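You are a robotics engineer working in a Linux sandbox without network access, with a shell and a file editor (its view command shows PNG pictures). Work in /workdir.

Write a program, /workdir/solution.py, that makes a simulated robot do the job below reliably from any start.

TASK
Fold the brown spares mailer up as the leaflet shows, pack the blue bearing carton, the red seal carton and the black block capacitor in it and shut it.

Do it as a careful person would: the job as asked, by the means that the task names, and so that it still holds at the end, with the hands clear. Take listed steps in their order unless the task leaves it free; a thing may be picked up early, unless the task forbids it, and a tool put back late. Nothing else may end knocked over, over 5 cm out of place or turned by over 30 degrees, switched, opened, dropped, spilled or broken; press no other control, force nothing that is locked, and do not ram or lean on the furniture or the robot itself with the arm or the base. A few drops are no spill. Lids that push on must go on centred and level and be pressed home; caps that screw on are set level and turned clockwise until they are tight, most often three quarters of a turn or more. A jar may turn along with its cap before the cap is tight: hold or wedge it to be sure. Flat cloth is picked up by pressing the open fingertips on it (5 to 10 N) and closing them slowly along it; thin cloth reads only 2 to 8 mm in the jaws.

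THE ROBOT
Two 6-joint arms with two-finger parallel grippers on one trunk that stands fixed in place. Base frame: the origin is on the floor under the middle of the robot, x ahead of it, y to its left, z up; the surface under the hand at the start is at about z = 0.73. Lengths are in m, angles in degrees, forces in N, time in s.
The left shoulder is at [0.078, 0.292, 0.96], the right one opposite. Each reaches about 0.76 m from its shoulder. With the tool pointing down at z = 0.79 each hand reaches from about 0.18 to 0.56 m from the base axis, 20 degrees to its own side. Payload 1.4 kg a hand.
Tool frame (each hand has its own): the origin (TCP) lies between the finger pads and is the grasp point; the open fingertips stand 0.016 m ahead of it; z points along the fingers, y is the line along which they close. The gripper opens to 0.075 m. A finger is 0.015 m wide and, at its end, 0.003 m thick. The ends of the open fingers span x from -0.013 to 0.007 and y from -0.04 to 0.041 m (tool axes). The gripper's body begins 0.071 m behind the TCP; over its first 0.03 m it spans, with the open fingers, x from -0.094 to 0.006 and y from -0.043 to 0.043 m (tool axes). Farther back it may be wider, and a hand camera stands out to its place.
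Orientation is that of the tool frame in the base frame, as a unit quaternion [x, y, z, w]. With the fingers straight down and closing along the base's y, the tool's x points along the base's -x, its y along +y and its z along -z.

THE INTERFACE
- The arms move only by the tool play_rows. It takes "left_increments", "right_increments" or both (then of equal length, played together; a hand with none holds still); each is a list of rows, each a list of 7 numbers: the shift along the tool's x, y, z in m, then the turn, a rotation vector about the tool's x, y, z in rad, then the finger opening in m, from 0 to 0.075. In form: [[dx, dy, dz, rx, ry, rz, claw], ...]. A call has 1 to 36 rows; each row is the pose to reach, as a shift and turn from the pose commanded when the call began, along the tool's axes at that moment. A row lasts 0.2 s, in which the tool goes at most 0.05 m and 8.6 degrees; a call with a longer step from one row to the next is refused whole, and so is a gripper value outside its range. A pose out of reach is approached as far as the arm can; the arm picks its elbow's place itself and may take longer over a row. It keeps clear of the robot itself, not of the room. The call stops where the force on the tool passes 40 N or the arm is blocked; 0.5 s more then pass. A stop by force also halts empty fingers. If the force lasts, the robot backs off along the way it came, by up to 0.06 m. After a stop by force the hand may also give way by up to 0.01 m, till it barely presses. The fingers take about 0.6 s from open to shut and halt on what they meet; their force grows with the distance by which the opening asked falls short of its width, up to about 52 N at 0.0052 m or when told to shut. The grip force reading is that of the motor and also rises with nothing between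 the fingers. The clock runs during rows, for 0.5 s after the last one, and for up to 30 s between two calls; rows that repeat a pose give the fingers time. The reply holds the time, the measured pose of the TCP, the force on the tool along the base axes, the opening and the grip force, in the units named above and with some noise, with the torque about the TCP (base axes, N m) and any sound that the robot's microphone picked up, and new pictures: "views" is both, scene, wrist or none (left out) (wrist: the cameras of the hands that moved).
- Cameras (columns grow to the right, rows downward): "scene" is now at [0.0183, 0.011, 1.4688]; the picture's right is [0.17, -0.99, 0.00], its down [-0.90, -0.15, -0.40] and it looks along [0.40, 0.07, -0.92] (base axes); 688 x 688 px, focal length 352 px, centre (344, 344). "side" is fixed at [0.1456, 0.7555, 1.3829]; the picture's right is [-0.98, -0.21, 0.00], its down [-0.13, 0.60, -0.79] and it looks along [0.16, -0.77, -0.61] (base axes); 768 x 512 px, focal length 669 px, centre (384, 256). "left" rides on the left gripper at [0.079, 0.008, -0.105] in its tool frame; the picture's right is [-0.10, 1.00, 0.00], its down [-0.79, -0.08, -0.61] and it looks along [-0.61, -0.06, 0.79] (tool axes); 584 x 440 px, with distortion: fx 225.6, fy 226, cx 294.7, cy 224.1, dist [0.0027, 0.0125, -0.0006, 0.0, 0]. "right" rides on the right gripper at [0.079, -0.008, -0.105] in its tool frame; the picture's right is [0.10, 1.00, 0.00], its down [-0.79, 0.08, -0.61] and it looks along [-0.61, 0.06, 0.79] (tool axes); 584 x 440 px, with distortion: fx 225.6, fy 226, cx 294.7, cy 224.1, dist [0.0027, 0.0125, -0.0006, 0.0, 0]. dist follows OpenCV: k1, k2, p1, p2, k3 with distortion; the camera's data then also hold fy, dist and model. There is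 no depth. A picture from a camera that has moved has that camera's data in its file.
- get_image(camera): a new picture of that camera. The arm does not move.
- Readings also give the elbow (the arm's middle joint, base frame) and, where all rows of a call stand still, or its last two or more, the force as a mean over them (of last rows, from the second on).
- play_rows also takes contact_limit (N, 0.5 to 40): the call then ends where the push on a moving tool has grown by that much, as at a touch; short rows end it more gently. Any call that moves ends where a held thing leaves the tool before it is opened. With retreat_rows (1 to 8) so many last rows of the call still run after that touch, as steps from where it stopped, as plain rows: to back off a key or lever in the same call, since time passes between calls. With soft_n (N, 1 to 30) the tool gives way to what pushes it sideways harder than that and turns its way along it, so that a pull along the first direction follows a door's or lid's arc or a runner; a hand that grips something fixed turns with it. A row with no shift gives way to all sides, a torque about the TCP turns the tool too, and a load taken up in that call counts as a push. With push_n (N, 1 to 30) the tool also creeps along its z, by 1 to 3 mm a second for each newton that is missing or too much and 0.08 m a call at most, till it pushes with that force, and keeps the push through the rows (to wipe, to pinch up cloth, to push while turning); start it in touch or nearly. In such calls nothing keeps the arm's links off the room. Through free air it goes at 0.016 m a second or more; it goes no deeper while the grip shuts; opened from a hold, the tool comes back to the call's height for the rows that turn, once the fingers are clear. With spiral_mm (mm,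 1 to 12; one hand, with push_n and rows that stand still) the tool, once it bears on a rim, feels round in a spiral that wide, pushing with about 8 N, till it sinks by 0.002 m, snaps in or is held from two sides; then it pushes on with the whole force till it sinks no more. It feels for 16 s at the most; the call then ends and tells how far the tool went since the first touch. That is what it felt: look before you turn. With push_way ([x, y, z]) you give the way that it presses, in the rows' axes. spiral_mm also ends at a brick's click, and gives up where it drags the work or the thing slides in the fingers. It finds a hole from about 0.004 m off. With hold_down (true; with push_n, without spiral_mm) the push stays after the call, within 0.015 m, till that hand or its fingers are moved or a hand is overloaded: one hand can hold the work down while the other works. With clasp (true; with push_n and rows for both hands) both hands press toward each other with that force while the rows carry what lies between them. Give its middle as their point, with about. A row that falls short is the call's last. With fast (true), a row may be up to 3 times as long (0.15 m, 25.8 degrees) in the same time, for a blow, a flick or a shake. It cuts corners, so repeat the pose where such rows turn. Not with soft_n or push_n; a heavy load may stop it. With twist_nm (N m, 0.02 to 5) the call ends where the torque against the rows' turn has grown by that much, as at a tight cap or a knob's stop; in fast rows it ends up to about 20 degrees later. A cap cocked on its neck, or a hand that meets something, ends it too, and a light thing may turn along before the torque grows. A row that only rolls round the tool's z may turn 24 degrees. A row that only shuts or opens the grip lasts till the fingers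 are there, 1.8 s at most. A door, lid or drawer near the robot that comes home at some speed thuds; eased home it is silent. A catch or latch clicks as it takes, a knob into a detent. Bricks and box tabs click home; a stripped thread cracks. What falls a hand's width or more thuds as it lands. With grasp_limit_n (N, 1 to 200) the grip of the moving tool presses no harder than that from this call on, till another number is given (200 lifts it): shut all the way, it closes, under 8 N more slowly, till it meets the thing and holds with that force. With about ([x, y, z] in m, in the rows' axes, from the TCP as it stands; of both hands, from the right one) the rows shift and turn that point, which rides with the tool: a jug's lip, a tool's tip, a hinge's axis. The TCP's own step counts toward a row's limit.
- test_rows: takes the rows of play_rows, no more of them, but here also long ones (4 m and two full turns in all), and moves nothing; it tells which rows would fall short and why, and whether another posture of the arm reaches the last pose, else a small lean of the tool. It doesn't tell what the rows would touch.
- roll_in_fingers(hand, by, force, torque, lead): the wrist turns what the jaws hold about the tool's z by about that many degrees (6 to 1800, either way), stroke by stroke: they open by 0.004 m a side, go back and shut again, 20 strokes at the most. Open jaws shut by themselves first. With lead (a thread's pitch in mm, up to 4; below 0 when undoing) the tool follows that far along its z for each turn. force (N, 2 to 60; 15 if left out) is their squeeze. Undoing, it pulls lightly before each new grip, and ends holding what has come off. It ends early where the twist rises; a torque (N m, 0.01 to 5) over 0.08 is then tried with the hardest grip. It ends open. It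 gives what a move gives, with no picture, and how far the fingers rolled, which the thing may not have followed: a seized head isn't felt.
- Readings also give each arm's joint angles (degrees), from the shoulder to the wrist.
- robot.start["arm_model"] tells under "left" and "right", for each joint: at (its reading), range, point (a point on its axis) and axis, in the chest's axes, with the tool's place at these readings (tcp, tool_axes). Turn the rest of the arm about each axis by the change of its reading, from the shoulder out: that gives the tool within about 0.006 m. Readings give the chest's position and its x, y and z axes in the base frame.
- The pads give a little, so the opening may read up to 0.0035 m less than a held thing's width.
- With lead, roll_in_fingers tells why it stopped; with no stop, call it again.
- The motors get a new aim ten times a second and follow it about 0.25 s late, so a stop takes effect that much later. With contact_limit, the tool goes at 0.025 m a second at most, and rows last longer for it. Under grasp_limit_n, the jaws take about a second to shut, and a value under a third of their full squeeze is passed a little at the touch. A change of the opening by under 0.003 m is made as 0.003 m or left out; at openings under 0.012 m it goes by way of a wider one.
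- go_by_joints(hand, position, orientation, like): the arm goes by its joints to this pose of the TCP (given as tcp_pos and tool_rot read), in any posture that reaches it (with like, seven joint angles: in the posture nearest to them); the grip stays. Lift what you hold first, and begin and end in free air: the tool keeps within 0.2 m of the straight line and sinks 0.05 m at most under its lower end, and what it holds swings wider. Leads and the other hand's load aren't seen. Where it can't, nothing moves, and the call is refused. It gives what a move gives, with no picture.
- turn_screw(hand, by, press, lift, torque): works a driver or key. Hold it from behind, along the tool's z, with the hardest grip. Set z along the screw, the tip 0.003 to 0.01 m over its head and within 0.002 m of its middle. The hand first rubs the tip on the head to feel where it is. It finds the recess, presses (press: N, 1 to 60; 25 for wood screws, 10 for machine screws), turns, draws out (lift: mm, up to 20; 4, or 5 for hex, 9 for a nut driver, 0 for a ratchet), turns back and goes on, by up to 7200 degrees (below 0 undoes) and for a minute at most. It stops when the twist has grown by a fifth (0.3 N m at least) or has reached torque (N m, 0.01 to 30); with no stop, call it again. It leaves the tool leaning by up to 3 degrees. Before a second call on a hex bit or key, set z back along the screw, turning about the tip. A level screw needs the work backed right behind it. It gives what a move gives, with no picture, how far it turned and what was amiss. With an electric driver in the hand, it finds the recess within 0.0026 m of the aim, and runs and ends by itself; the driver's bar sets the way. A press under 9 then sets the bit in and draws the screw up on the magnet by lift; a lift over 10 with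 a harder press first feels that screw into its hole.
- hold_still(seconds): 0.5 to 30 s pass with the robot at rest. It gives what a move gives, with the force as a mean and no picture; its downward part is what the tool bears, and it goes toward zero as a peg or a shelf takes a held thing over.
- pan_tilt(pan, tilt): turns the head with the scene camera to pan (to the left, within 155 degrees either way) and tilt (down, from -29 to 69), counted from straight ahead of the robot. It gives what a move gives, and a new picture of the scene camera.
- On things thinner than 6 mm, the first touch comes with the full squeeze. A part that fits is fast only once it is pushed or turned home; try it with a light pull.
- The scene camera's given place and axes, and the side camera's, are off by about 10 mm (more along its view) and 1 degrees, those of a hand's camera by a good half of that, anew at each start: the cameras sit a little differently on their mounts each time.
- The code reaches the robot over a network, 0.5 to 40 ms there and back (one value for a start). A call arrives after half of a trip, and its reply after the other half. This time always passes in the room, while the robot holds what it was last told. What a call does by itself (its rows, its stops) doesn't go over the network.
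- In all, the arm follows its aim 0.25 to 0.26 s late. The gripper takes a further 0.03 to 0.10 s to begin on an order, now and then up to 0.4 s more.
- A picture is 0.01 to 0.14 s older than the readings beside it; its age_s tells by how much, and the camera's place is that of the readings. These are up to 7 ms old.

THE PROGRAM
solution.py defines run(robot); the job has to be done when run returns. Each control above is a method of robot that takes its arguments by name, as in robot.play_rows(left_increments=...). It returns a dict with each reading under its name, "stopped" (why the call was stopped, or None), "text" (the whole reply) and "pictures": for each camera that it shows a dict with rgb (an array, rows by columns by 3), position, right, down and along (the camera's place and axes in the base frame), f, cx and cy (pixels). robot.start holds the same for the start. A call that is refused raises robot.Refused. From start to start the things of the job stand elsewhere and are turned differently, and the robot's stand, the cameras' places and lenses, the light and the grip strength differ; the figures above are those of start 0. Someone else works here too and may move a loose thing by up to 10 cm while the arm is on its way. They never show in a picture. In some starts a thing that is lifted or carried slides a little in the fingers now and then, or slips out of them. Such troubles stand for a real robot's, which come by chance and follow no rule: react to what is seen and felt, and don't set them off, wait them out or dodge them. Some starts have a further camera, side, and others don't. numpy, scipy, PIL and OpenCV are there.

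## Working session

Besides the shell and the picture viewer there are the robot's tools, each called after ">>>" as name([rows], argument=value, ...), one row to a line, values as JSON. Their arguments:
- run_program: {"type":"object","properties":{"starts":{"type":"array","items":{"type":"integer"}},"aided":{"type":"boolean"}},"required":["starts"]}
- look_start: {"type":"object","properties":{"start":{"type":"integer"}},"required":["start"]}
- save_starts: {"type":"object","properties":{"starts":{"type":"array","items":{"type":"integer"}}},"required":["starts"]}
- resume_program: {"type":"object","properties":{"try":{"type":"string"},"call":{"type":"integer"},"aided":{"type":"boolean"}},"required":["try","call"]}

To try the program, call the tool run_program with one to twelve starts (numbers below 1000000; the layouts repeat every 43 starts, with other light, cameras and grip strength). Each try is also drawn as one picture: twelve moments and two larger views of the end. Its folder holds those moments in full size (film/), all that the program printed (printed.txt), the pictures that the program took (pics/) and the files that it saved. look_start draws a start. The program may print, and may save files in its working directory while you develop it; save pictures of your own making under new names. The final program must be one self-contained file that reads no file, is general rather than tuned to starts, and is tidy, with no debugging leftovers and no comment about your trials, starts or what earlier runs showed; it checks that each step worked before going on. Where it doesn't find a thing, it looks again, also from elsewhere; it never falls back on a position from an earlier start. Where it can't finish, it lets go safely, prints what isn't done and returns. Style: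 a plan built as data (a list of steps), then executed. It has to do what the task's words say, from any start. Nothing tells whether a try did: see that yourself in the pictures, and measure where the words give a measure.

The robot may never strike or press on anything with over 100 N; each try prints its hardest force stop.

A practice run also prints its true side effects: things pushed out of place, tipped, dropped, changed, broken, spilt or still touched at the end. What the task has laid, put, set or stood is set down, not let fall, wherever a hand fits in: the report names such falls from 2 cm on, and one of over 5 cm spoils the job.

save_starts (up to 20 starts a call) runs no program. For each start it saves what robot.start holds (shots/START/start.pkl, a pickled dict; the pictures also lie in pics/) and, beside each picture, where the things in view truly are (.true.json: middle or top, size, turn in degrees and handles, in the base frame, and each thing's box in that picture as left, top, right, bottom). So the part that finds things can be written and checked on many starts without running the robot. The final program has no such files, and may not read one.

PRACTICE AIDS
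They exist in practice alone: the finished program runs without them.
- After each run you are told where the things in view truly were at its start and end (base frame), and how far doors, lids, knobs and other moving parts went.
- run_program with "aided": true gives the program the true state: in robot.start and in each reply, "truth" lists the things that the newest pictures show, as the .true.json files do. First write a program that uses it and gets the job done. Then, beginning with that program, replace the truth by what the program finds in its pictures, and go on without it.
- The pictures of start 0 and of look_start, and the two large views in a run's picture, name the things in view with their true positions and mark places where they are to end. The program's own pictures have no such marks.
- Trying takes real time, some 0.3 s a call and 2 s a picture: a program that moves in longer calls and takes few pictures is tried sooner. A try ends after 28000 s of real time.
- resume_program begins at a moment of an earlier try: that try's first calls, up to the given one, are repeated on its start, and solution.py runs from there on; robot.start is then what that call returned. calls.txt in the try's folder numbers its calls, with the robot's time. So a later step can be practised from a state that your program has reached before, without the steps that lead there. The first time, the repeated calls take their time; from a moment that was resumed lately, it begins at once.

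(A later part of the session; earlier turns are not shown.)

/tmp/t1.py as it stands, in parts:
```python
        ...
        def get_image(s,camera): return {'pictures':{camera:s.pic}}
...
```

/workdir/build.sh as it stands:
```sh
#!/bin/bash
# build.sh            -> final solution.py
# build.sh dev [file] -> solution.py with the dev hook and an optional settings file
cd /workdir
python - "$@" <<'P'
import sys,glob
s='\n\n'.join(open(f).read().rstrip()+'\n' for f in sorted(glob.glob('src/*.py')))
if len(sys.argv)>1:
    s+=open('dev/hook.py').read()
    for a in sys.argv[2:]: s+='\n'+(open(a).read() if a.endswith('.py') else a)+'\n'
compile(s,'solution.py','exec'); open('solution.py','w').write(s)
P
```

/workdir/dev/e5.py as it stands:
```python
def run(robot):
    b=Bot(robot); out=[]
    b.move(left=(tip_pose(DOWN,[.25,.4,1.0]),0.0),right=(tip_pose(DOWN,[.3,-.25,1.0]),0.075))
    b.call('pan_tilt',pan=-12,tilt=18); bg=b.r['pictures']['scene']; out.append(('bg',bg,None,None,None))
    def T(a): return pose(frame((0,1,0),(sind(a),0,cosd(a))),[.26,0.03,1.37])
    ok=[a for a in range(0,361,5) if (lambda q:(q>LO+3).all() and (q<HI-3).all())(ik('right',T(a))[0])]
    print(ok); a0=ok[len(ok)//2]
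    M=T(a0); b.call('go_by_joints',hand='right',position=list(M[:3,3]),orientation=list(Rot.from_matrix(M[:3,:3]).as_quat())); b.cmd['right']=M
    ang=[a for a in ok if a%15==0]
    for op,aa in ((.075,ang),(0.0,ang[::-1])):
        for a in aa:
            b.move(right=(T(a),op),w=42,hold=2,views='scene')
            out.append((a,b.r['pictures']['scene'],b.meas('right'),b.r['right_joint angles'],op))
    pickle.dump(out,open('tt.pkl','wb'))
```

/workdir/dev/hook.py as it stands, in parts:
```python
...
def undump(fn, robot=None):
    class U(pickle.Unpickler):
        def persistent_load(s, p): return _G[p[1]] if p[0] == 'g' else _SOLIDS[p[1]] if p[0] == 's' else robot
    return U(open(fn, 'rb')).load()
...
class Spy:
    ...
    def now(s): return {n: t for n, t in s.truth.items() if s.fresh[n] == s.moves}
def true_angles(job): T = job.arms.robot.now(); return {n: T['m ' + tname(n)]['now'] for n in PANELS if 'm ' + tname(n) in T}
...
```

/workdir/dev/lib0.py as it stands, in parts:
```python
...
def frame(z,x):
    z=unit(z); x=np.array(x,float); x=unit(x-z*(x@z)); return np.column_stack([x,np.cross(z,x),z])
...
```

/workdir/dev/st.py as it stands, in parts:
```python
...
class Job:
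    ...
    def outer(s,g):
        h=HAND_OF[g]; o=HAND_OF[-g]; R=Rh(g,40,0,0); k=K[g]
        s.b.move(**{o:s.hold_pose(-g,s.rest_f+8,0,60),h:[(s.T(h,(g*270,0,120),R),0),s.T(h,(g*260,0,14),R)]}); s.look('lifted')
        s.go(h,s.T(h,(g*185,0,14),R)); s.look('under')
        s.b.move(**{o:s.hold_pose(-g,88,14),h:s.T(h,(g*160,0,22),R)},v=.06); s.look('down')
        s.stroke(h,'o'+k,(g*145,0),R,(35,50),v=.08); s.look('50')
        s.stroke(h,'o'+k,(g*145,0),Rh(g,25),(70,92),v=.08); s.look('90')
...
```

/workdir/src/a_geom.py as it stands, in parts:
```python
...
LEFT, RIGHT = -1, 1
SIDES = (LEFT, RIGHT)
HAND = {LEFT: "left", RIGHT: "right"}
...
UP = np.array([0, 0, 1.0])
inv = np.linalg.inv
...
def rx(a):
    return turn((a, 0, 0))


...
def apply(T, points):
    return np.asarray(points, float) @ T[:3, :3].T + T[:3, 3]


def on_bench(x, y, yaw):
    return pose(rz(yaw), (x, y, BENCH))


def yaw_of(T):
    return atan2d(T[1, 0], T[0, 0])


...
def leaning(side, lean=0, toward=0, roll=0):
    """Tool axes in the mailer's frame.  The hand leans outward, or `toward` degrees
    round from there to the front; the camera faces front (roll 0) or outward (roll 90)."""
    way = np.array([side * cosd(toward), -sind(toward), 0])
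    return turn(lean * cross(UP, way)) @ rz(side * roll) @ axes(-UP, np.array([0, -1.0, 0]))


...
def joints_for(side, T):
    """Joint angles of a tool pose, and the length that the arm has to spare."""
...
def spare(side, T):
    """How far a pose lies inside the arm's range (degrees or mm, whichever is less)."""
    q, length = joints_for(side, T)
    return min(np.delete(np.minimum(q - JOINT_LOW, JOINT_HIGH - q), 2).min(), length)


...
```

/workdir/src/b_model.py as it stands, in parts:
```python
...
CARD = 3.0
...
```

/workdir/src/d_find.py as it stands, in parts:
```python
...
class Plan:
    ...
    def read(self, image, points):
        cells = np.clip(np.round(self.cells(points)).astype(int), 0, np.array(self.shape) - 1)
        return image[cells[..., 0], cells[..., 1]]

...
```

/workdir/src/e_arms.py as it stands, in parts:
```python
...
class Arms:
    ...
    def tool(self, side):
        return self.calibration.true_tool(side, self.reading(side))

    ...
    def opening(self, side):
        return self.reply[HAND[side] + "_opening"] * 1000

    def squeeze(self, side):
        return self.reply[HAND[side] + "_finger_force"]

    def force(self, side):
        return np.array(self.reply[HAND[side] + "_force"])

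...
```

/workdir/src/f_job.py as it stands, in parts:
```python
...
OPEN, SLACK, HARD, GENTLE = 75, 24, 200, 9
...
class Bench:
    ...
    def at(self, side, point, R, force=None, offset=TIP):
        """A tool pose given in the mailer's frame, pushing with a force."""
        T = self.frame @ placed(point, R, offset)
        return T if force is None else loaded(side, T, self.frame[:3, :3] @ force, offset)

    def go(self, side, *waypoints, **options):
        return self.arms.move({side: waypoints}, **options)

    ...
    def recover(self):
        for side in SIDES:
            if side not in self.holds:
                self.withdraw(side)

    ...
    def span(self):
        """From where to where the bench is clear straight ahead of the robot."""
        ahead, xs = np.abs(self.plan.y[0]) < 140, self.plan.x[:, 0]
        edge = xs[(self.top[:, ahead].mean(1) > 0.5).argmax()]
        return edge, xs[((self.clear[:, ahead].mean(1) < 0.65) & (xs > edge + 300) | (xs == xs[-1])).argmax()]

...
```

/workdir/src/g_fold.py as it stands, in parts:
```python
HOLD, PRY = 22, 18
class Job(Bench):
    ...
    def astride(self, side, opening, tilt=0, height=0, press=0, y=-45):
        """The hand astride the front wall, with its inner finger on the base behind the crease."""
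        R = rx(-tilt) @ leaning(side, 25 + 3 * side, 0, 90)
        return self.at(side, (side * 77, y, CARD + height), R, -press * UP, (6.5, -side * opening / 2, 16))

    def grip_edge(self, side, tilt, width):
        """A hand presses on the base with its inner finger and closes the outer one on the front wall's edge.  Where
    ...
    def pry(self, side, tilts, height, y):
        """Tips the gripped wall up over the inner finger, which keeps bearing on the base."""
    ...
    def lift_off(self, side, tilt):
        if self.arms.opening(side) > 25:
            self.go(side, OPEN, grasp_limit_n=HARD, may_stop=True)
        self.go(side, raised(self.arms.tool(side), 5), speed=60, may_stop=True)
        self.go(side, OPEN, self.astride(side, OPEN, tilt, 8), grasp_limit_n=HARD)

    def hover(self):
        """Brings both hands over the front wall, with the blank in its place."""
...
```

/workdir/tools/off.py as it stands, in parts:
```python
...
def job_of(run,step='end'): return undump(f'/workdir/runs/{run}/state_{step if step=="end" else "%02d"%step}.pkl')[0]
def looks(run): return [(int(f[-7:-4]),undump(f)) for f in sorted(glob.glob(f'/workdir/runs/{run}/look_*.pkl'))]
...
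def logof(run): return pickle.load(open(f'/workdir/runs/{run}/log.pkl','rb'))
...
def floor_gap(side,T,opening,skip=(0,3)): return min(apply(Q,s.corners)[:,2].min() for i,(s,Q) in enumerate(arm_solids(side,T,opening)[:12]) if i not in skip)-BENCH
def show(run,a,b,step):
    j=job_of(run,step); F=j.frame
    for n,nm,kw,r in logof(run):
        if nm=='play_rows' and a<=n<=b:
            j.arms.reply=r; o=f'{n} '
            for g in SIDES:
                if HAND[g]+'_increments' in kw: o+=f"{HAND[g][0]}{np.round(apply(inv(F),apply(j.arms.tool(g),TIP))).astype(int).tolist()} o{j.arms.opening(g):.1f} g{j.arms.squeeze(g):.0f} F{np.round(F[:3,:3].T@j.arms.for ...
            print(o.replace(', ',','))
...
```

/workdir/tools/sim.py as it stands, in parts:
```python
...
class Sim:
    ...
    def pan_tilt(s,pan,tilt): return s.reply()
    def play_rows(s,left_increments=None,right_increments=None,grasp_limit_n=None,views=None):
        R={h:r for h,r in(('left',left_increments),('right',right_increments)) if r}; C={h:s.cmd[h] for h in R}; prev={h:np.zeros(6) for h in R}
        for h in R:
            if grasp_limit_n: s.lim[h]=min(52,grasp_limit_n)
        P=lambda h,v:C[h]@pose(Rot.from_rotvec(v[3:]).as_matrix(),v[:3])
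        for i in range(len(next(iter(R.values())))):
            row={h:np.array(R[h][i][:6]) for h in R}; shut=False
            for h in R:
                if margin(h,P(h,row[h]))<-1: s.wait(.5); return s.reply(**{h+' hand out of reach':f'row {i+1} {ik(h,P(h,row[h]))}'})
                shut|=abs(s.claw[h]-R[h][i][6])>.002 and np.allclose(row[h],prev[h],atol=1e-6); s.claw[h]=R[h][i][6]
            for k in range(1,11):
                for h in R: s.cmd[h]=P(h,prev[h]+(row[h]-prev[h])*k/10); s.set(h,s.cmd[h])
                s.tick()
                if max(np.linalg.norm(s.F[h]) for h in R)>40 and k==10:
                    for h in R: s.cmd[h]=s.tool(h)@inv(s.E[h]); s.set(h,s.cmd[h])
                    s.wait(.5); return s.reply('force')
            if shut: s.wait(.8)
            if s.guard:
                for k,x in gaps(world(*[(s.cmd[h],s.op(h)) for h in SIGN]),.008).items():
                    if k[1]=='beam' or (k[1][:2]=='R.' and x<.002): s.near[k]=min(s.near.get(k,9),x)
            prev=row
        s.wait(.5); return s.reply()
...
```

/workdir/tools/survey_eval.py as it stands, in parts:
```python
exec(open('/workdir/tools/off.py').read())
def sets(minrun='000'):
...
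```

```bash
cd /workdir; cat > tools/pry.py <<'E'
exec(open('/workdir/tools/off.py').read())
import os
def grips_of(run,lim=900):
    j,n0=undump(f'runs/{run}/state_07.pkl'); n1=undump(f'runs/{run}/state_08.pkl')[1] if os.path.exists(f'runs/{run}/state_08.pkl') else 9999
    L=[(n,d['frame']) for n,d in looks(run) if n>n0 and d['caller']!='locate']; out=''; last={}
    for n,nm,kw,r in logof(run):
        if nm=='play_rows' and n0<n<=n1 and len([k for k in kw if 'increments' in k])==1:
            F=([f for m,f in L if m>=n]+[j.frame])[0] if n1==9999 or n<L[-1][0] else j.frame
            j.arms.reply=r; g=LEFT if 'left_increments' in kw else RIGHT; o=j.arms.opening(g); T=inv(F)@j.arms.tool(g)
            if kw[HAND[g]+'_increments'][-1][6]>0.06: last[g]=(n,T,j.arms.force(g)); continue
            inner=apply(T,(6.5,-g*o/2,16)); outer=apply(T,(6.5,g*o/2,16))
            if g in last:
                m,P,f=last.pop(g); a,b=apply(P,(6.5,-g*37.5,16)),apply(P,(6.5,g*37.5,16)); out+=f"\n   [{m}] {HAND[g][0]} ({a[1]:.0f},{a[2]:.1f},{b[2]:.1f},F{f[2]:.0f}):"
            out+=f" {o:.1f}/{j.arms.squeeze(g):.0f}({inner[1]:.0f},{inner[2]:.1f},{outer[2]:.1f},F{j.arms.force(g)[2]:.0f})"
    print(run,f'x{j.frame[0,3]:.0f} yaw{yaw_of(j.frame):.0f} edge{j.span()[0]:.0f}',out[:lim])
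E
cat > /tmp/t.py <<'E'
exec(open('/workdir/tools/pry.py').read())
for s in (97,102,100,89): grips_of(f'096_start{s}',1250)
for s in (87,92,93,95,96,99,103,105): grips_of(f'096_start{s}',190)
E
python /tmp/t.py
```

```text
096_start97 x368 yaw-95 edge185 
   [112] r (-47,3.6,0.9,F15): 60.5/8(-56,3.1,0.9,F18)
   [121] r (-44,2.9,0.6,F14): 68.6/6(-47,2.7,0.6,F17) 68.6/6(-48,2.5,3.5,F15) 65.5/7(-51,3.0,7.7,F12) 65.5/6(-50,2.5,11.3,F15) 51.8/0(-52,3.1,11.8,F11) 0.0/17(-61,5.1,5.1,F-2) 37.4/0(-55,4.2,12.3,F9) 38.0/0(-33,103.1,109.4,F-1) 38.0/0(-60,200.1,200.2,F-1)
   [144] r (-48,4.3,1.0,F15): 58.7/6(-57,3.2,1.0,F14)
   [152] r (-44,4.3,1.2,F14): 61.4/9(-53,3.5,1.3,F14)
   [159] r (-41,4.1,1.2,F13): 64.6/6(-49,3.5,1.2,F14) 64.4/7(-49,2.6,4.3,F20) 60.8/11(-51,3.4,9.2,F18) 33.8/0(-57,4.5,8.7,F3) 0.0/23(-65,5.2,5.2,F-1) 37.4/0(-60,4.4,11.0,F10) 38.0/0(-40,103.8,108.3,F-0) 38.0/0(-55,199.8,200.0,F-1)
   [181] r (-48,4.9,1.0,F12): 53.5/7(-62,3.5,1.3,F16)
   [188] r (-44,5.5,1.3,F14): 55.8/8(-58,3.7,1.5,F12)
   [196] r (-39,5.7,1.5,F11): 55.4/9(-54,3.8,1.7,F12)
   [216] r (-47,6.3,1.3,F14): 46.8/8(-68,3.5,1.5,F17) 30.2/0(-52,5.6,6.7,F0) 15.3/0(-53,5.4,5.9,F0) 2.5/0(-52,5.9,6.0,F0) 0.0/39(-54,5.9,5.9,F-1) 0.0/39(-54,6.5,6.5,F-0) 38.0/0(-35,5.8,7.0,F-0) 38.0/0(-33,107.4,108.7,F-1) 38.0/0(-65,200.3,200.4,F1)
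096_start102 x359 yaw-88 edge195 
   [111] r (-47,4.4,1.7,F15): 62.3/6(-54,3.5,1.9,F12)
   [119] r (-43,3.6,1.6,F17): 68.0/9(-48,3.1,1.5,F18) 67.6/8(-50,3.0,4.7,F15) 67.6/6(-49,3.1,8.6,F12) 67.3/6(-49,2.9,12.1,F16) 45.2/0(-55,4.1,11.5,F7) 0.0/28(-67,5.9,5.9,F-0) 37.6/0(-64,4.4,13.8,F10) 38.0/0(-37,101.7,108.8,F-1) 38.0/0(-86,200.2,200.2,F0)
   [142] r (-48,5.2,2.2,F10): 55.1/12(-61,3.7,2.2,F17)
   [150] r (-44,4.3,1.6,F18): 60.8/10(-55,3.5,2.0,F18)
   [158] r (-39,5.0,1.7,F15): 62.3/7(-49,3.2,1.6,F19)
   [179] r (-47,6.0,1.9,F13): 50.5/7(-65,3.8,2.1,F11)
   [188] r (-44,5.8,2.0,F16): 55.5/8(-59,3.6,1.8,F19)
   [197] r (-40,5.3,1.7,F13): 56.2/8(-56,3.5,1.7,F18)
   [219] r (-49,5.2,1.4,F19): 49.4/14(-68,3.4,1.6,F20) 30.0/0(-59,5.1,7.2,F3) 15.2/0(-54,5.1,5.8,F2) 2.3/0(-55,5.1,5.2,F2) 0.0/39(-55,5.2,5.2,F0) 0.0/39(-54,5.4,5.4,F1) 37.6/0(-45,4.6,7.6,F4) 38.0/0(-35,104.3,105.8,F-0) 38.0/0(-97,199.6,199.5,F-0)
096_start100 x363 yaw-87 edge185 
   [106] r (-47,4.1,1.2,F14): 60.1/7(-56,3.7,1.6,F13)
   [115] r (-43,4.0,1.4,F14): 67.1/8(-48,3.5,1.5,F15) 67.1/8(-49,2.8,4.3,F20) 66.8/7(-48,2.9,7.8,F19) 66.8/6(-47,3.4,11.9,F16) 64.7/5(-49,3.7,15.4,F13)
   [126] l (-45,2.9,5.1,F14): 0.0/26(-79,3.6,3.6,F10) 0.0/26(-78,7.9,7.9,F-1)
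   [134] l (-44,2.7,3.6,F20): 0.0/29(-81,3.1,3.1,F16) 0.0/29(-81,7.4,7.4,F-0)
   [141] l (-44,3.0,3.2,F18): 19.2/4(-73,2.9,3.1,F13) 0.8/0(-83,3.0,3.0,F17) 1.0/0(-83,6.9,6.9,F-0) 0.0/0(-73,5.4,5.4,F1) 37.7/0(-53,4.0,10.7,F8) 38.0/0(-41,100.4,107.5,F-0) 38.0/0(-105,198.7,199.0,F-1)
   [163] r (-48,4.1,1.0,F20): 61.1/11(-56,3.3,1.1,F21)
   [171] r (-44,4.2,1.3,F17): 67.1/8(-51,3.2,1.0,F17) 67.1/8(-51,3.0,4.1,F20) 66.8/7(-50,3.6,8.4,F13) 66.8/6(-49,3.5,12.7,F15) 66.8/6(-49,3.9,16.3,F11)
   [182] l (-44,2.5,4.5,F24): 0.0/39(-77,3.4,3.4,F12) 0.0/39(-77,6.8,6.8,F-1)
   [191] l (-45,3.0,4.2,F16): 0.0/36(-80,3.4,3.4,F12) 0.0/35(-80,7.2,7.2,F-1)
   [199] l (-47,2.9,3.2,F17): 14.8/4(-77,3.5,3.5,F16) 0.0/40(-84,3.3,3.3,F20) 0.0/40(-83,8.5,8.5,F-0) 0.0/5(-74,5.6,5.6,F2) 37.4/0(-71,4.7,14.2,F11) 38.0/0(-42,104.0,111.2,F-2) 38.0/0(-89,200.6,200.6,F0)
   [220] r (-46,5.7,1.6,F17): 54.6/8(-61,3.9,1.8,F17)
   [227] r (-45,4.5,1.3,F19): 62.4/9(-53,3.6,1.4,F22)
   [236] 
096_start89 x366 yaw-84 edge250 
   [142] r (-47,2.4,-0.2,F19): 56.4/11(-59,1.9,0.1,F20)
   [151] r (-43,2.7,0.1,F17): 69.5/6(-47,2.1,-0.2,F19) 69.5/5(-48,1.7,2.4,F18) 66.7/7(-49,2.5,7.2,F13) 66.7/7(-49,2.2,11.5,F16) 49.2/0(-52,3.1,11.1,F8) 0.0/14(-87,4.2,4.2,F1) 37.5/0(-85,3.5,12.9,F10) 38.0/0(-53,100.8,108.1,F-0) 38.0/0(-118,199.3,199.4,F-1)
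   [175] r (-65,2.0,-2.5,F20): 66.7/8(-67,2.2,-2.5,F13) 66.7/7(-68,1.3,0.1,F23) 66.5/6(-67,2.1,5.0,F20) 61.9/7(-71,2.9,9.9,F13) 61.6/7(-70,2.5,12.9,F16)
   [186] l (-78,1.7,3.6,F22): 63.3/7(-80,2.1,2.3,F16) 61.2/11(-82,1.6,8.4,F24) 60.3/6(-82,2.4,17.0,F15) 58.2/10(-83,3.2,25.0,F14) 58.0/10(-82,3.0,30.6,F16)
   [199] r (-65,2.2,3.9,F20): 43.2/7(-71,2.7,2.1,F10) 15.9/4(-74,5.5,4.6,F2) 13.3/3(-70,3.1,3.4,F4) 3.7/5(-73,3.6,3.7,F4) 2.1/52(-73,3.6,3.6,F4)
096_start87 x370 yaw-94 edge290 
   [129] r (-65,2.4,-1.2,F15): 68.3/11(-67,2.4,-1.3,F14) 68.2/10(-69,1.9,1.4,F21) 68.2/10(-68,2.7,6.5,F16) 67.8/9(-67,2.8,10.2,F15) 67.8/8(-67,2.9,13.4,F14)
   [140] l (-54,2.2,4.7,F17): 66
096_start92 x357 yaw-88 edge165 
   [106] r (-71,3.3,0.9,F18): 65.3/6(-77,2.9,0.7,F20) 64.9/6(-76,2.7,3.6,F20) 62.9/11(-77,3.1,8.0,F16) 62.6/9(-77,3.1,11.6,F13) 62.6/8(-77,3.1,14.6,F15)
   [117] l (-77,2.9,5.3,F15): 67.0/9
096_start93 x367 yaw-87 edge235 
   [112] r (-59,3.1,0.8,F14): 62.5/10(-66,2.5,0.7,F17)
   [120] r (-55,2.6,0.6,F16): 70.5/6(-57,2.7,0.6,F16) 70.5/7(-58,2.1,3.1,F17) 70.5/6(-57,2.2,6.8,F16) 68.0/9(-59,2.7,11.5,F14) 67.8/8(
096_start95 x356 yaw-92 edge185 
   [94] r (-77,2.6,-0.1,F21): 64.0/6(-83,2.6,0.3,F17)
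   [104] r (-73,2.6,-0.1,F21): 70.6/6(-76,2.4,0.1,F17) 70.6/6(-77,2.2,2.7,F18) 67.3/10(-79,2.6,7.1,F14) 67.1/9(-78,2.4,11.1,F18) 67.1/9
096_start96 x363 yaw-86 edge185 
   [86] r (-61,4.5,1.9,F10): 55.8/7(-73,3.6,2.0,F10)
   [96] r (-57,4.4,1.6,F13): 56.8/10(-70,3.5,2.2,F14)
   [107] r (-54,2.9,0.9,F21): 66.7/10(-59,2.6,0.9,F23) 66.6/10(-58,3.0,3.8,F19) 66
096_start99 x369 yaw-93 edge200 
   [110] r (-68,3.4,0.7,F18): 56.1/10(-81,2.2,0.6,F18)
   [119] r (-64,3.1,0.6,F14): 67.8/8(-69,2.3,0.7,F16) 67.8/7(-70,1.9,3.4,F15) 67.8/6(-69,2.2,7.2,F14) 67.5/6(-69,2.4,11.1,F16) 65.1/9(
096_start103 x375 yaw-94 edge295 
   [95] r (-59,1.5,-2.3,F14): 68.6/7(-61,1.6,-2.2,F12) 68.6/7(-63,0.7,0.5,F17) 68.3/6(-63,1.2,4.9,F15) 68.3/5(-62,1.2,8.3,F17) 66.2/10(-63,1.5,12.3,F16)
   [107] l (-49,1.9,3.7,F18): 63.5/1
096_start105 x368 yaw-86 edge285 
   [101] r (-56,1.5,-1.7,F21): 67.3/10(-57,1.6,-1.9,F15) 67.2/9(-58,1.3,1.1,F17) 67.1/9(-57,1.4,4.8,F15) 67.0/8(-57,1.6,9.1,F17) 67.0/8(-56,1.6,12.4,F15)
   [113] l (-65,1.5,3.8,F16): 64.7/
```

```bash
cd /workdir; grep -n "def effort" -A12 src/b_model.py; sed -n 1,30p src/b_model.py; sed -n '241,250p' src/a_geom.py; cat > dev/x.py <<'E'
STOP=7
def EXTRA(job):
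    spy=job.arms.robot; job.attempt=0
    def tell(side):
        spy.get_image(camera='scene'); A=true_angles(job); m=spy.now().get('m',{}); o=job.arms.opening(side); T=inv(job.frame)@job.arms.tool(side)
        a,b=apply(T,(6.5,-side*o/2,16)),apply(T,(6.5,side*o/2,16))
        return f" w{A.get('front',-99):.1f}{'t%s'%m['tilt'] if m.get('tilt') else ''} {o:.1f}/{job.arms.squeeze(side):.0f}({a[1]:.0f},{a[2]:.1f},{b[2]:.1f},F{job.arms.force(side)[2]:.0f})"
    for lim,F,t0 in ((9,16,-2.6),(14,26,-2.6),(6,16,-2.6),(20,30,-2.6)):
        job.hover(); side=RIGHT
        try: height,y=job.grip_edge(side,t0,67.5)
        except Failed as e: print('grip',e); job.recover(); continue
        out=f'{lim},{F},{t0}: y{y:.0f}'+tell(side); press=PRY
        for k,tilt in enumerate((-1,2,5,7,9,9,11)):
            press=np.clip(press+0.7*(F-job.arms.force(side)[2]),10,36)
            job.go(side,job.astride(side,job.arms.opening(side),tilt,height,press,y),spin=12,dwell=1,may_stop=True,grasp_limit_n=lim if k else GENTLE)
            out+=tell(side)
            if job.arms.squeeze(side)<2: break
        print(out)
        job.lift_off(side,0)
E
./build.sh dev "NOTES=lambda i: False" dev/x.py
```

```text
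78:def effort(name, angles, point):
79-    """The force at a point of a panel that bends its crease on, at first elastically and then for good."""
80-    panel, angle = PANELS[name], angles[name]
81-    lever = norm(cross(panel.axis, np.array([*point, 0]) - panel.hinge))
82-    return panel_pose(name, angles)[:3, 2] * panel.width * np.interp(angle, *CREASE_MOMENTS) / lever
# ---------------------------------------------------------------- the mailer

CARD = 3.0
HALF_WIDTH, HALF_DEPTH, WALL_TOP = 93.3, 51.6, 64.5
LID_HINGE, LID_HALF, LID_END = 114.5, 82.2, 214.0
EAR_HINGE = 90.0
CREASE_MOMENTS = ((0, 14.5, 90, 175), (0, 1.05, 1.2, 2.1))


class Panel:
    """A stiff part of the blank: its outline as it lies flat, and the crease that it hangs on."""

    def __init__(self, outline, parent=None, hinge=(0, 0), axis=(0, 0)):
        self.parent, self.hinge, self.axis = parent, np.array([*hinge, 0.0]), np.array([*axis, 0.0])
        self.outline = np.array(outline, float)
        self.solid = Solid([(x, y, z) for x, y in outline for z in (-CARD / 2, CARD / 2)])
        self.width = np.ptp(self.outline @ self.axis[:2])
        rim = []
        for a, b in zip(self.outline, np.roll(self.outline, -1, axis=0)):
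            count, along = int(round(norm(b - a) / 7)), unit(b - a)
            out = np.array([along[1], -along[0]])
            out *= np.sign(out @ (a - self.outline.mean(0)))
            rim += [(*(a + (b - a) * (i + 0.5) / count), 0, *along, 0, *out, 0) for i in range(count)]
        self.rim = np.array(rim).reshape(-1, 3, 3)


def oblong(x0, x1, y0, y1):
    return [(x0, y0), (x1, y0), (x1, y1), (x0, y1)]


FINGER_ROWS = ((16, -7, 6.5, 3), (0, -17, 7, 5), (-10, -27, 7, 7), (-30, -46, 7, 15),
               (-42, -60, 7, 20), (-52, -77, 7, 24), (-58, -96, 7, 25), (-71, -96, 7, 25))
FINGER = {way: [finger_part(FINGER_ROWS[a:b], way) for a, b in ((0, 3), (2, 5), (4, 8))] for way in (-1, 1)}
PALM = [Solid(block((-97, 10), (-50, 50), (-90, -71))), Solid(drum(2, (-44, 0), 31, (-200, -90)))]
CAMERA_MOUNT = [Solid(block((-15, 80), (-10, 10), (-134, -122))), Solid(block((66, 103), (-22, 22), (-140, -102)))]
WRIST = [Solid(drum(0, (0, 0), 32, (-92, -36)) + block((-92, -36), (-32, 32), (-50,))),
         Solid(drum(1, (0, -74), 36, (-38, 38)) + block((-40, 30), (-38, 38), (-44,)))]
LIMB = Solid(drum(2, (0, 0), 45, (-25, 270)))
BEAM = Solid(block((-80, 155), (-430, 430), (795, 880)))
```

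>>> resume_program(try="096_start102", call=104, aided=true)

```text
start 102: the program ran to its end; ended at 340 s after 145 calls; force stops 0; side effects: none; picture: runs/097_start102/film.png
truly, at the start (base frame, m): brown spares mailer middle [0.317, -0.139, 0.731], turned -74.0 degrees; blue bearing carton middle [0.428, 0.222, 0.738], turned 84.0 degrees; brown spares mailer inside top [0.32, -0.138, 0.733], turned -74.0 degrees; red seal carton middle [0.425, 0.124, 0.74], turned 28.0 degrees; black block capacitor middle [0.57, -0.366, 0.739], turned -55.0 degrees; small former block middle [0.33, 0.49, 0.736], turned 8.0 degrees; large former block middle [0.32, 0.39, 0.736], turned -8.0 degrees; steel clamp collar middle [0.445, 0.405, 0.735], turned -90.0 degrees; medium former block middle [0.48, 0.495, 0.736], turned 0.0 degrees; brass wing nut middle [0.52, 0.38, 0.744], turned -65.0 degrees; brown spares mailer front wall middle [0.237, -0.162, 0.731], turned to 0.0 degrees (shut 90.0, open 0.0); brown spares mailer right front ear middle [0.269, -0.269, 0.731], turned to -0.0 degrees (shut 90.0, open 0.0); brown spares mailer right outer wall middle [0.351, -0.259, 0.731], turned to -0.0 degrees (shut 90.0, open 0.0); brown spares mailer right wall top middle [0.361, -0.292, 0.731], turned to -0.0 degrees (shut 90.0, open 0.0); brown spares mailer back wall middle [0.397, -0.116, 0.731], turned to -0.0 degrees (shut 90.0, open 0.0); brown spares mailer right back ear middle [0.426, -0.224, 0.731], turned to 0.0 degrees (shut 90.0, open 0.0)
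truly, at the end (base frame, m): brown spares mailer middle [0.356, 0.008, 0.732], turned -83.0 degrees; blue bearing carton middle [0.518, 0.232, 0.738], turned 82.0 degrees; brown spares mailer inside top [0.36, 0.008, 0.733], turned -83.0 degrees; red seal carton middle [0.476, 0.33, 0.74], turned 4.0 degrees; black block capacitor middle [0.57, -0.366, 0.739], turned -55.0 degrees; brown spares mailer left inner wall middle [0.333, 0.2, 0.732], turned to 0.0 degrees (shut 90.0, open 0.0); large former block middle [0.32, 0.39, 0.736], turned -8.0 degrees; brown spares mailer right inner wall middle [0.379, -0.184, 0.732], turned to 0.0 degrees (shut 90.0, open 0.0); brown spares mailer left wall top middle [0.337, 0.167, 0.732], turned to -0.0 degrees (shut 90.0, open 0.0); brown spares mailer right front ear middle [0.288, -0.113, 0.732], turned to 0.1 degrees (shut 90.0, open 0.0); brown spares mailer right wall top middle [0.375, -0.151, 0.732], turned to 0.1 degrees (shut 90.0, open 0.0); brown spares mailer left front ear middle [0.262, 0.11, 0.732], turned to 0.0 degrees (shut 90.0, open 0.0); brown spares mailer left outer wall middle [0.341, 0.132, 0.732], turned to 0.0 degrees (shut 90.0, open 0.0); brown spares mailer right outer wall middle [0.371, -0.116, 0.732], turned to 0.0 degrees (shut 90.0, open 0.0); small former block middle [0.33, 0.49, 0.736], turned 8.0 degrees; brown spares mailer left back ear middle [0.424, 0.129, 0.732], turned to 0.0 degrees (shut 90.0, open 0.0)
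truly, parts that move: brown spares mailer front wall turns from 90 (shut) to 0 (open) degrees: 0 at the start, 0 to 12.6 on the way, 0 at the end; brown spares mailer right front ear turns from 90 (shut) to 0 (open) degrees: -0 at the start, -0 to 0.1 on the way, 0.1 at the end; brown spares mailer right outer wall turns from 90 (shut) to 0 (open) degrees: -0 at the start, -0 to -0 on the way, 0 at the end; brown spares mailer right wall top turns from 90 (shut) to 0 (open) degrees: -0 at the start, -0.1 to 0.1 on the way, 0.1 at the end; brown spares mailer back wall turns from 90 (shut) to 0 (open) degrees: -0 at the start, -0 to -0 on the way, -0 at the end; brown spares mailer right back ear turns from 90 (shut) to 0 (open) degrees: 0 at the start, 0 to 0.1 on the way, 0.1 at the end; brown spares mailer right inner wall turns from 90 (shut) to 0 (open) degrees: -0 at the start, -0 to 0.1 on the way, 0 at the end; brown spares mailer left inner wall turns from 90 (shut) to 0 (open) degrees: -0 at the start, -0 to 0.1 on the way, 0 at the end
resume 096_start102/state_07.pkl 7
9,16,-2.6: y-41 w0.0 65.7/7(-50,3.5,1.9,F13) w2.7 65.7/7(-51,2.8,4.5,F14) w5.7 65.7/7(-51,2.9,7.7,F13) w8.7 65.4/6(-51,2.7,10.8,F17) w10.7 65.4/6(-50,3.1,13.1,F13) w12.5 62.7/7(-52,3.2,15.6,F14) w12.6 62.7/7(-52,2.8,15.6,F17) w0.0 29.6/0(-58,3.8,9.5,F9)
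grip the fingers missed the front wall's edge
grip the fingers missed the front wall's edge
grip the fingers missed the front wall's edge
```

```bash
cd /workdir; grep -n "def spare" -A8 src/a_geom.py; grep -n "def leaning" -A8 src/a_geom.py; grep -n "JOINT_STIFFNESS\s*=\|RANGE\s*=\|LIMITS\s*=" -A1 src/a_geom.py; cat > /tmp/t.py <<'E'
exec(open('/workdir/tools/off.py').read())
j=job_of('096_start102',7)
for n,nm,kw,r in logof('096_start102'):
    if n in (111,112,119,142,179,197): print(n,r['right_joint angles'])
for side in SIDES:
  for lean in (20,28,36,44):
    o=f'{side} {lean}:'
    for x in (345,365,385,410):
        j.frame=on_bench(x,0,-90)
        for tilt in (-2.6,15,30):
            R=rx(-tilt)@leaning(side,lean,0,90); T=j.at(side,(side*77,-45,CARD),R,-20*UP,(6.5,-side*37.5,16)); o+=f' {spare(side,T):.0f}'
        o+=' |'
    j.frame=on_bench(365,0,-90); T=j.at(side,(side*77,-45,CARD),rx(2.6)@leaning(side,lean,0,90),None,(6.5,-side*37.5,16))
    print(o,joints_for(side,T)[0],'floor',round(floor_gap(side,T,75),1))
for s in (97,102,100,92,95,96,99,89): jj=job_of(f'096_start{s}',7); print(s,jj.span())
E
python /tmp/t.py
```

```text
223:def spare(side, T):
224-    """How far a pose lies inside the arm's range (degrees or mm, whichever is less)."""
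225-    q, length = joints_for(side, T)
226-    return min(np.delete(np.minimum(q - JOINT_LOW, JOINT_HIGH - q), 2).min(), length)
227-
228-
229-def loaded(side, T, force, offset=TIP):
230-    """The pose to command so that the soft arm, held at T, pushes with `force`."""
231-    q = joints_for(side, T)[0]
130:def leaning(side, lean=0, toward=0, roll=0):
131-    """Tool axes in the mailer's frame.  The hand leans outward, or `toward` degrees
132-    round from there to the front; the camera faces front (roll 0) or outward (roll 90)."""
133-    way = np.array([side * cosd(toward), -sind(toward), 0])
134-    return turn(lean * cross(UP, way)) @ rz(side * roll) @ axes(-UP, np.array([0, -1.0, 0]))
135-
136-
137-class Solid:
138-    """A convex body."""
175:JOINT_STIFFNESS = np.array([330, 360, 450, 16, 14, 11.0]) * 1000
176-UPPER_ARM, FOREARM, ELBOW_BEND, WRIST_LINK = 264.0, 252.3, 13.76, 73.9
111 [40.9, 22.4, 0.0, 140.3, -2.8, 69.1, -42.7]
112 [40.9, 22.5, 0.0, 140.1, -1.9, 69.1, -42.8]
119 [40.1, 23.1, 0.0, 139.5, -2.4, 68.2, -43.3]
142 [42.4, 19.9, 0.0, 145.0, -6.4, 69.9, -40.1]
179 [42.1, 20.2, 0.0, 144.6, -6.7, 69.7, -41.3]
197 [41.0, 21.1, 0.0, 142.9, -5.3, 69.4, -41.9]
-1 20: 74 61 45 | 74 59 41 | 73 55 37 | 70 52 32 | [ 44.2  25.7 133.3   5.   77.6 -44.5] floor 23.5
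-1 28: 70 60 50 | 69 60 47 | 68 60 43 | 67 57 38 | [ 40.4  23.7 139.4  -3.8  70.6 -46.7] floor 22.0
-1 36: 64 55 50 | 63 55 50 | 62 55 48 | 62 55 43 | [ 36.2  23.3 144.6 -12.9  63.1 -48.6] floor 20.0
-1 44: 58 50 45 | 57 50 45 | 56 50 45 | 55 50 45 | [ 31.7  24.9 148.9 -22.5  55.  -50.1] floor 17.6
1 20: 74 61 45 | 74 59 41 | 73 55 37 | 70 52 32 | [ 44.2  25.7 133.3   5.   77.6 -44.5] floor 23.5
1 28: 70 60 50 | 69 60 47 | 68 60 43 | 67 57 38 | [ 40.4  23.7 139.4  -3.8  70.6 -46.7] floor 22.0
1 36: 64 55 50 | 63 55 50 | 62 55 48 | 62 55 43 | [ 36.2  23.3 144.6 -12.9  63.1 -48.6] floor 20.0
1 44: 58 50 45 | 57 50 45 | 56 50 45 | 55 50 45 | [ 31.7  24.9 148.9 -22.5  55.  -50.1] floor 17.6
97 (185, 660)
102 (195, 600)
100 (185, 650)
92 (165, 590)
95 (185, 620)
96 (185, 630)
99 (200, 655)
89 (250, 695)
```

```bash
cd /workdir; cat > /tmp/t.py <<'E'
exec(open('/workdir/tools/off.py').read())
run='097_start102'; j=job_of(run); L=looks(run)
for n,d in L:
    m=d['truth'].get('m'); print(n,d['caller'],d['frame'][:2,3],round(yaw_of(d['frame']),1),m and (np.array(m['centre'][:2])*1e3,m['yaw']))
for n,nm,kw,r in logof(run):
    if nm=='play_rows' and 140<n<182 and 'left_increments' not in kw:
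        F=[d['frame'] for m,d in L if m>=n+5][0]; j.arms.reply=r; g=RIGHT; o=j.arms.opening(g); T=inv(F)@j.arms.tool(g)
        a,b=apply(T,(6.5,-g*o/2,16)),apply(T,(6.5,g*o/2,16)); print(n,f'{o:.1f}/{j.arms.squeeze(g):.0f} in({a[1]:.1f},{a[2]:.1f}) out({b[1]:.1f},{b[2]:.1f})',np.round(F[:3,:3].T@j.arms.force(g)),r['right_torque'])
E
python /tmp/t.py
```

```text
108 locate [359.5  -8.2] -88.0 (array([355.,   7.]), -86.0)
142 locate [358.1  -7.6] -88.1 (array([352.,   6.]), -86.0)
178 locate [354.4  -9. ] -88.2 (array([354.,   7.]), -85.0)
215 locate [356.2  -7.3] -87.3 (array([356.,   8.]), -85.0)
249 run [358.   -6.6] -86.9 (array([356.,   8.]), -83.0)
143 74.5/0 in(-43.5,8.2) out(-118.0,4.7) [ 1. -0.  2.] [0.02, 0.01, -0.02]
144 74.5/0 in(-46.6,6.9) out(-121.0,3.5) [-0. -0.  0.] [0.02, 0.02, 0.02]
145 74.5/0 in(-44.9,7.3) out(-119.3,3.8) [ 0. -1.  0.] [0.02, 0.03, -0.02]
146 74.9/0 in(-45.2,6.3) out(-120.1,3.0) [ 2. -2.  4.] [-0.05, 0.13, 0.03]
147 74.5/0 in(-47.7,4.4) out(-122.2,1.8) [ 2.  3. 18.] [-0.01, 0.57, 0.03]
148 57.8/8 in(-58.6,3.5) out(-116.3,1.9) [-1. -2. 16.] [0.01, -0.25, -0.06]
149 74.1/0 in(-55.9,3.0) out(-130.0,2.5) [ 1. -6. 23.] [0.1, -0.86, -0.06]
150 74.5/0 in(-54.7,7.0) out(-129.2,6.8) [ 0.  0. -1.] [0.01, -0.05, 0.02]
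151 74.5/0 in(-45.6,11.3) out(-120.0,8.4) [-1. -1. -0.] [-0.03, 0.01, -0.01]
152 74.5/0 in(-40.2,8.1) out(-114.7,5.0) [-1. -0. -0.] [0.01, -0.01, -0.01]
153 74.5/0 in(-41.3,6.2) out(-115.7,3.1) [0. 1. 1.] [0.01, 0.0, 0.0]
154 74.5/0 in(-41.3,6.0) out(-115.7,2.9) [0. 0. 4.] [-0.04, 0.15, 0.03]
155 74.5/0 in(-43.8,4.6) out(-118.3,1.8) [-0.  4. 17.] [-0.06, 0.58, 0.03]
156 63.1/7 in(-51.8,3.2) out(-114.8,1.5) [-0. -1. 16.] [-0.01, -0.13, -0.03]
157 74.5/0 in(-49.3,3.1) out(-123.8,2.0) [ 2. -5. 20.] [0.07, -0.7, -0.08]
158 74.9/0 in(-48.8,8.5) out(-123.7,7.5) [-0. -1. -1.] [0.02, -0.01, -0.04]
159 74.9/0 in(-45.9,10.9) out(-120.8,7.8) [0. 0. 0.] [0.0, 0.03, -0.02]
160 74.9/0 in(-37.8,7.6) out(-112.6,4.3) [-1. -0.  0.] [-0.04, -0.01, -0.03]
161 74.9/0 in(-36.3,7.6) out(-111.1,4.3) [ 0. -0.  1.] [0.03, -0.02, 0.01]
162 74.9/0 in(-36.8,6.7) out(-111.6,3.4) [ 1. -0.  1.] [0.0, -0.04, 0.05]
163 74.9/0 in(-37.2,6.2) out(-112.0,3.1) [ 2. -0.  5.] [-0.06, 0.18, 0.08]
164 74.9/0 in(-38.7,4.4) out(-113.6,1.7) [-2.  1. 10.] [0.07, 0.31, -0.03]
165 61.2/8 in(-49.3,3.7) out(-110.5,2.2) [ 0. -3. 12.] [0.1, -0.39, 0.06]
166 74.5/0 in(-48.4,3.4) out(-122.9,3.5) [ 1. -5. 20.] [0.09, -0.72, 0.02]
167 74.9/0 in(-49.6,8.3) out(-124.5,8.6) [-0.  0. -2.] [0.01, -0.01, 0.02]
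168 74.9/0 in(-46.2,10.9) out(-121.0,7.8) [-1.  1. -1.] [-0.01, 0.0, -0.02]
172 74.9/0 in(-47.6,10.1) out(-122.5,7.2) [-1.  0. -1.] [-0.03, 0.0, 0.03]
173 74.9/0 in(-49.8,110.3) out(-124.6,107.1) [-0. -0. -0.] [0.01, 0.0, -0.01]
174 74.9/0 in(-106.9,199.6) out(-103.8,199.7) [-0. -1. -1.] [0.03, -0.04, 0.0]
179 74.9/0 in(-44.1,6.5) out(-118.9,3.2) [-0. -1. -1.] [0.0, -0.02, 0.01]
180 74.9/0 in(-45.7,7.4) out(-120.6,4.2) [-0.  0. -1.] [0.01, 0.0, 0.01]
181 74.9/0 in(-45.9,7.9) out(-120.7,4.6) [ 0. -0.  1.] [0.0, 0.0, -0.01]
```

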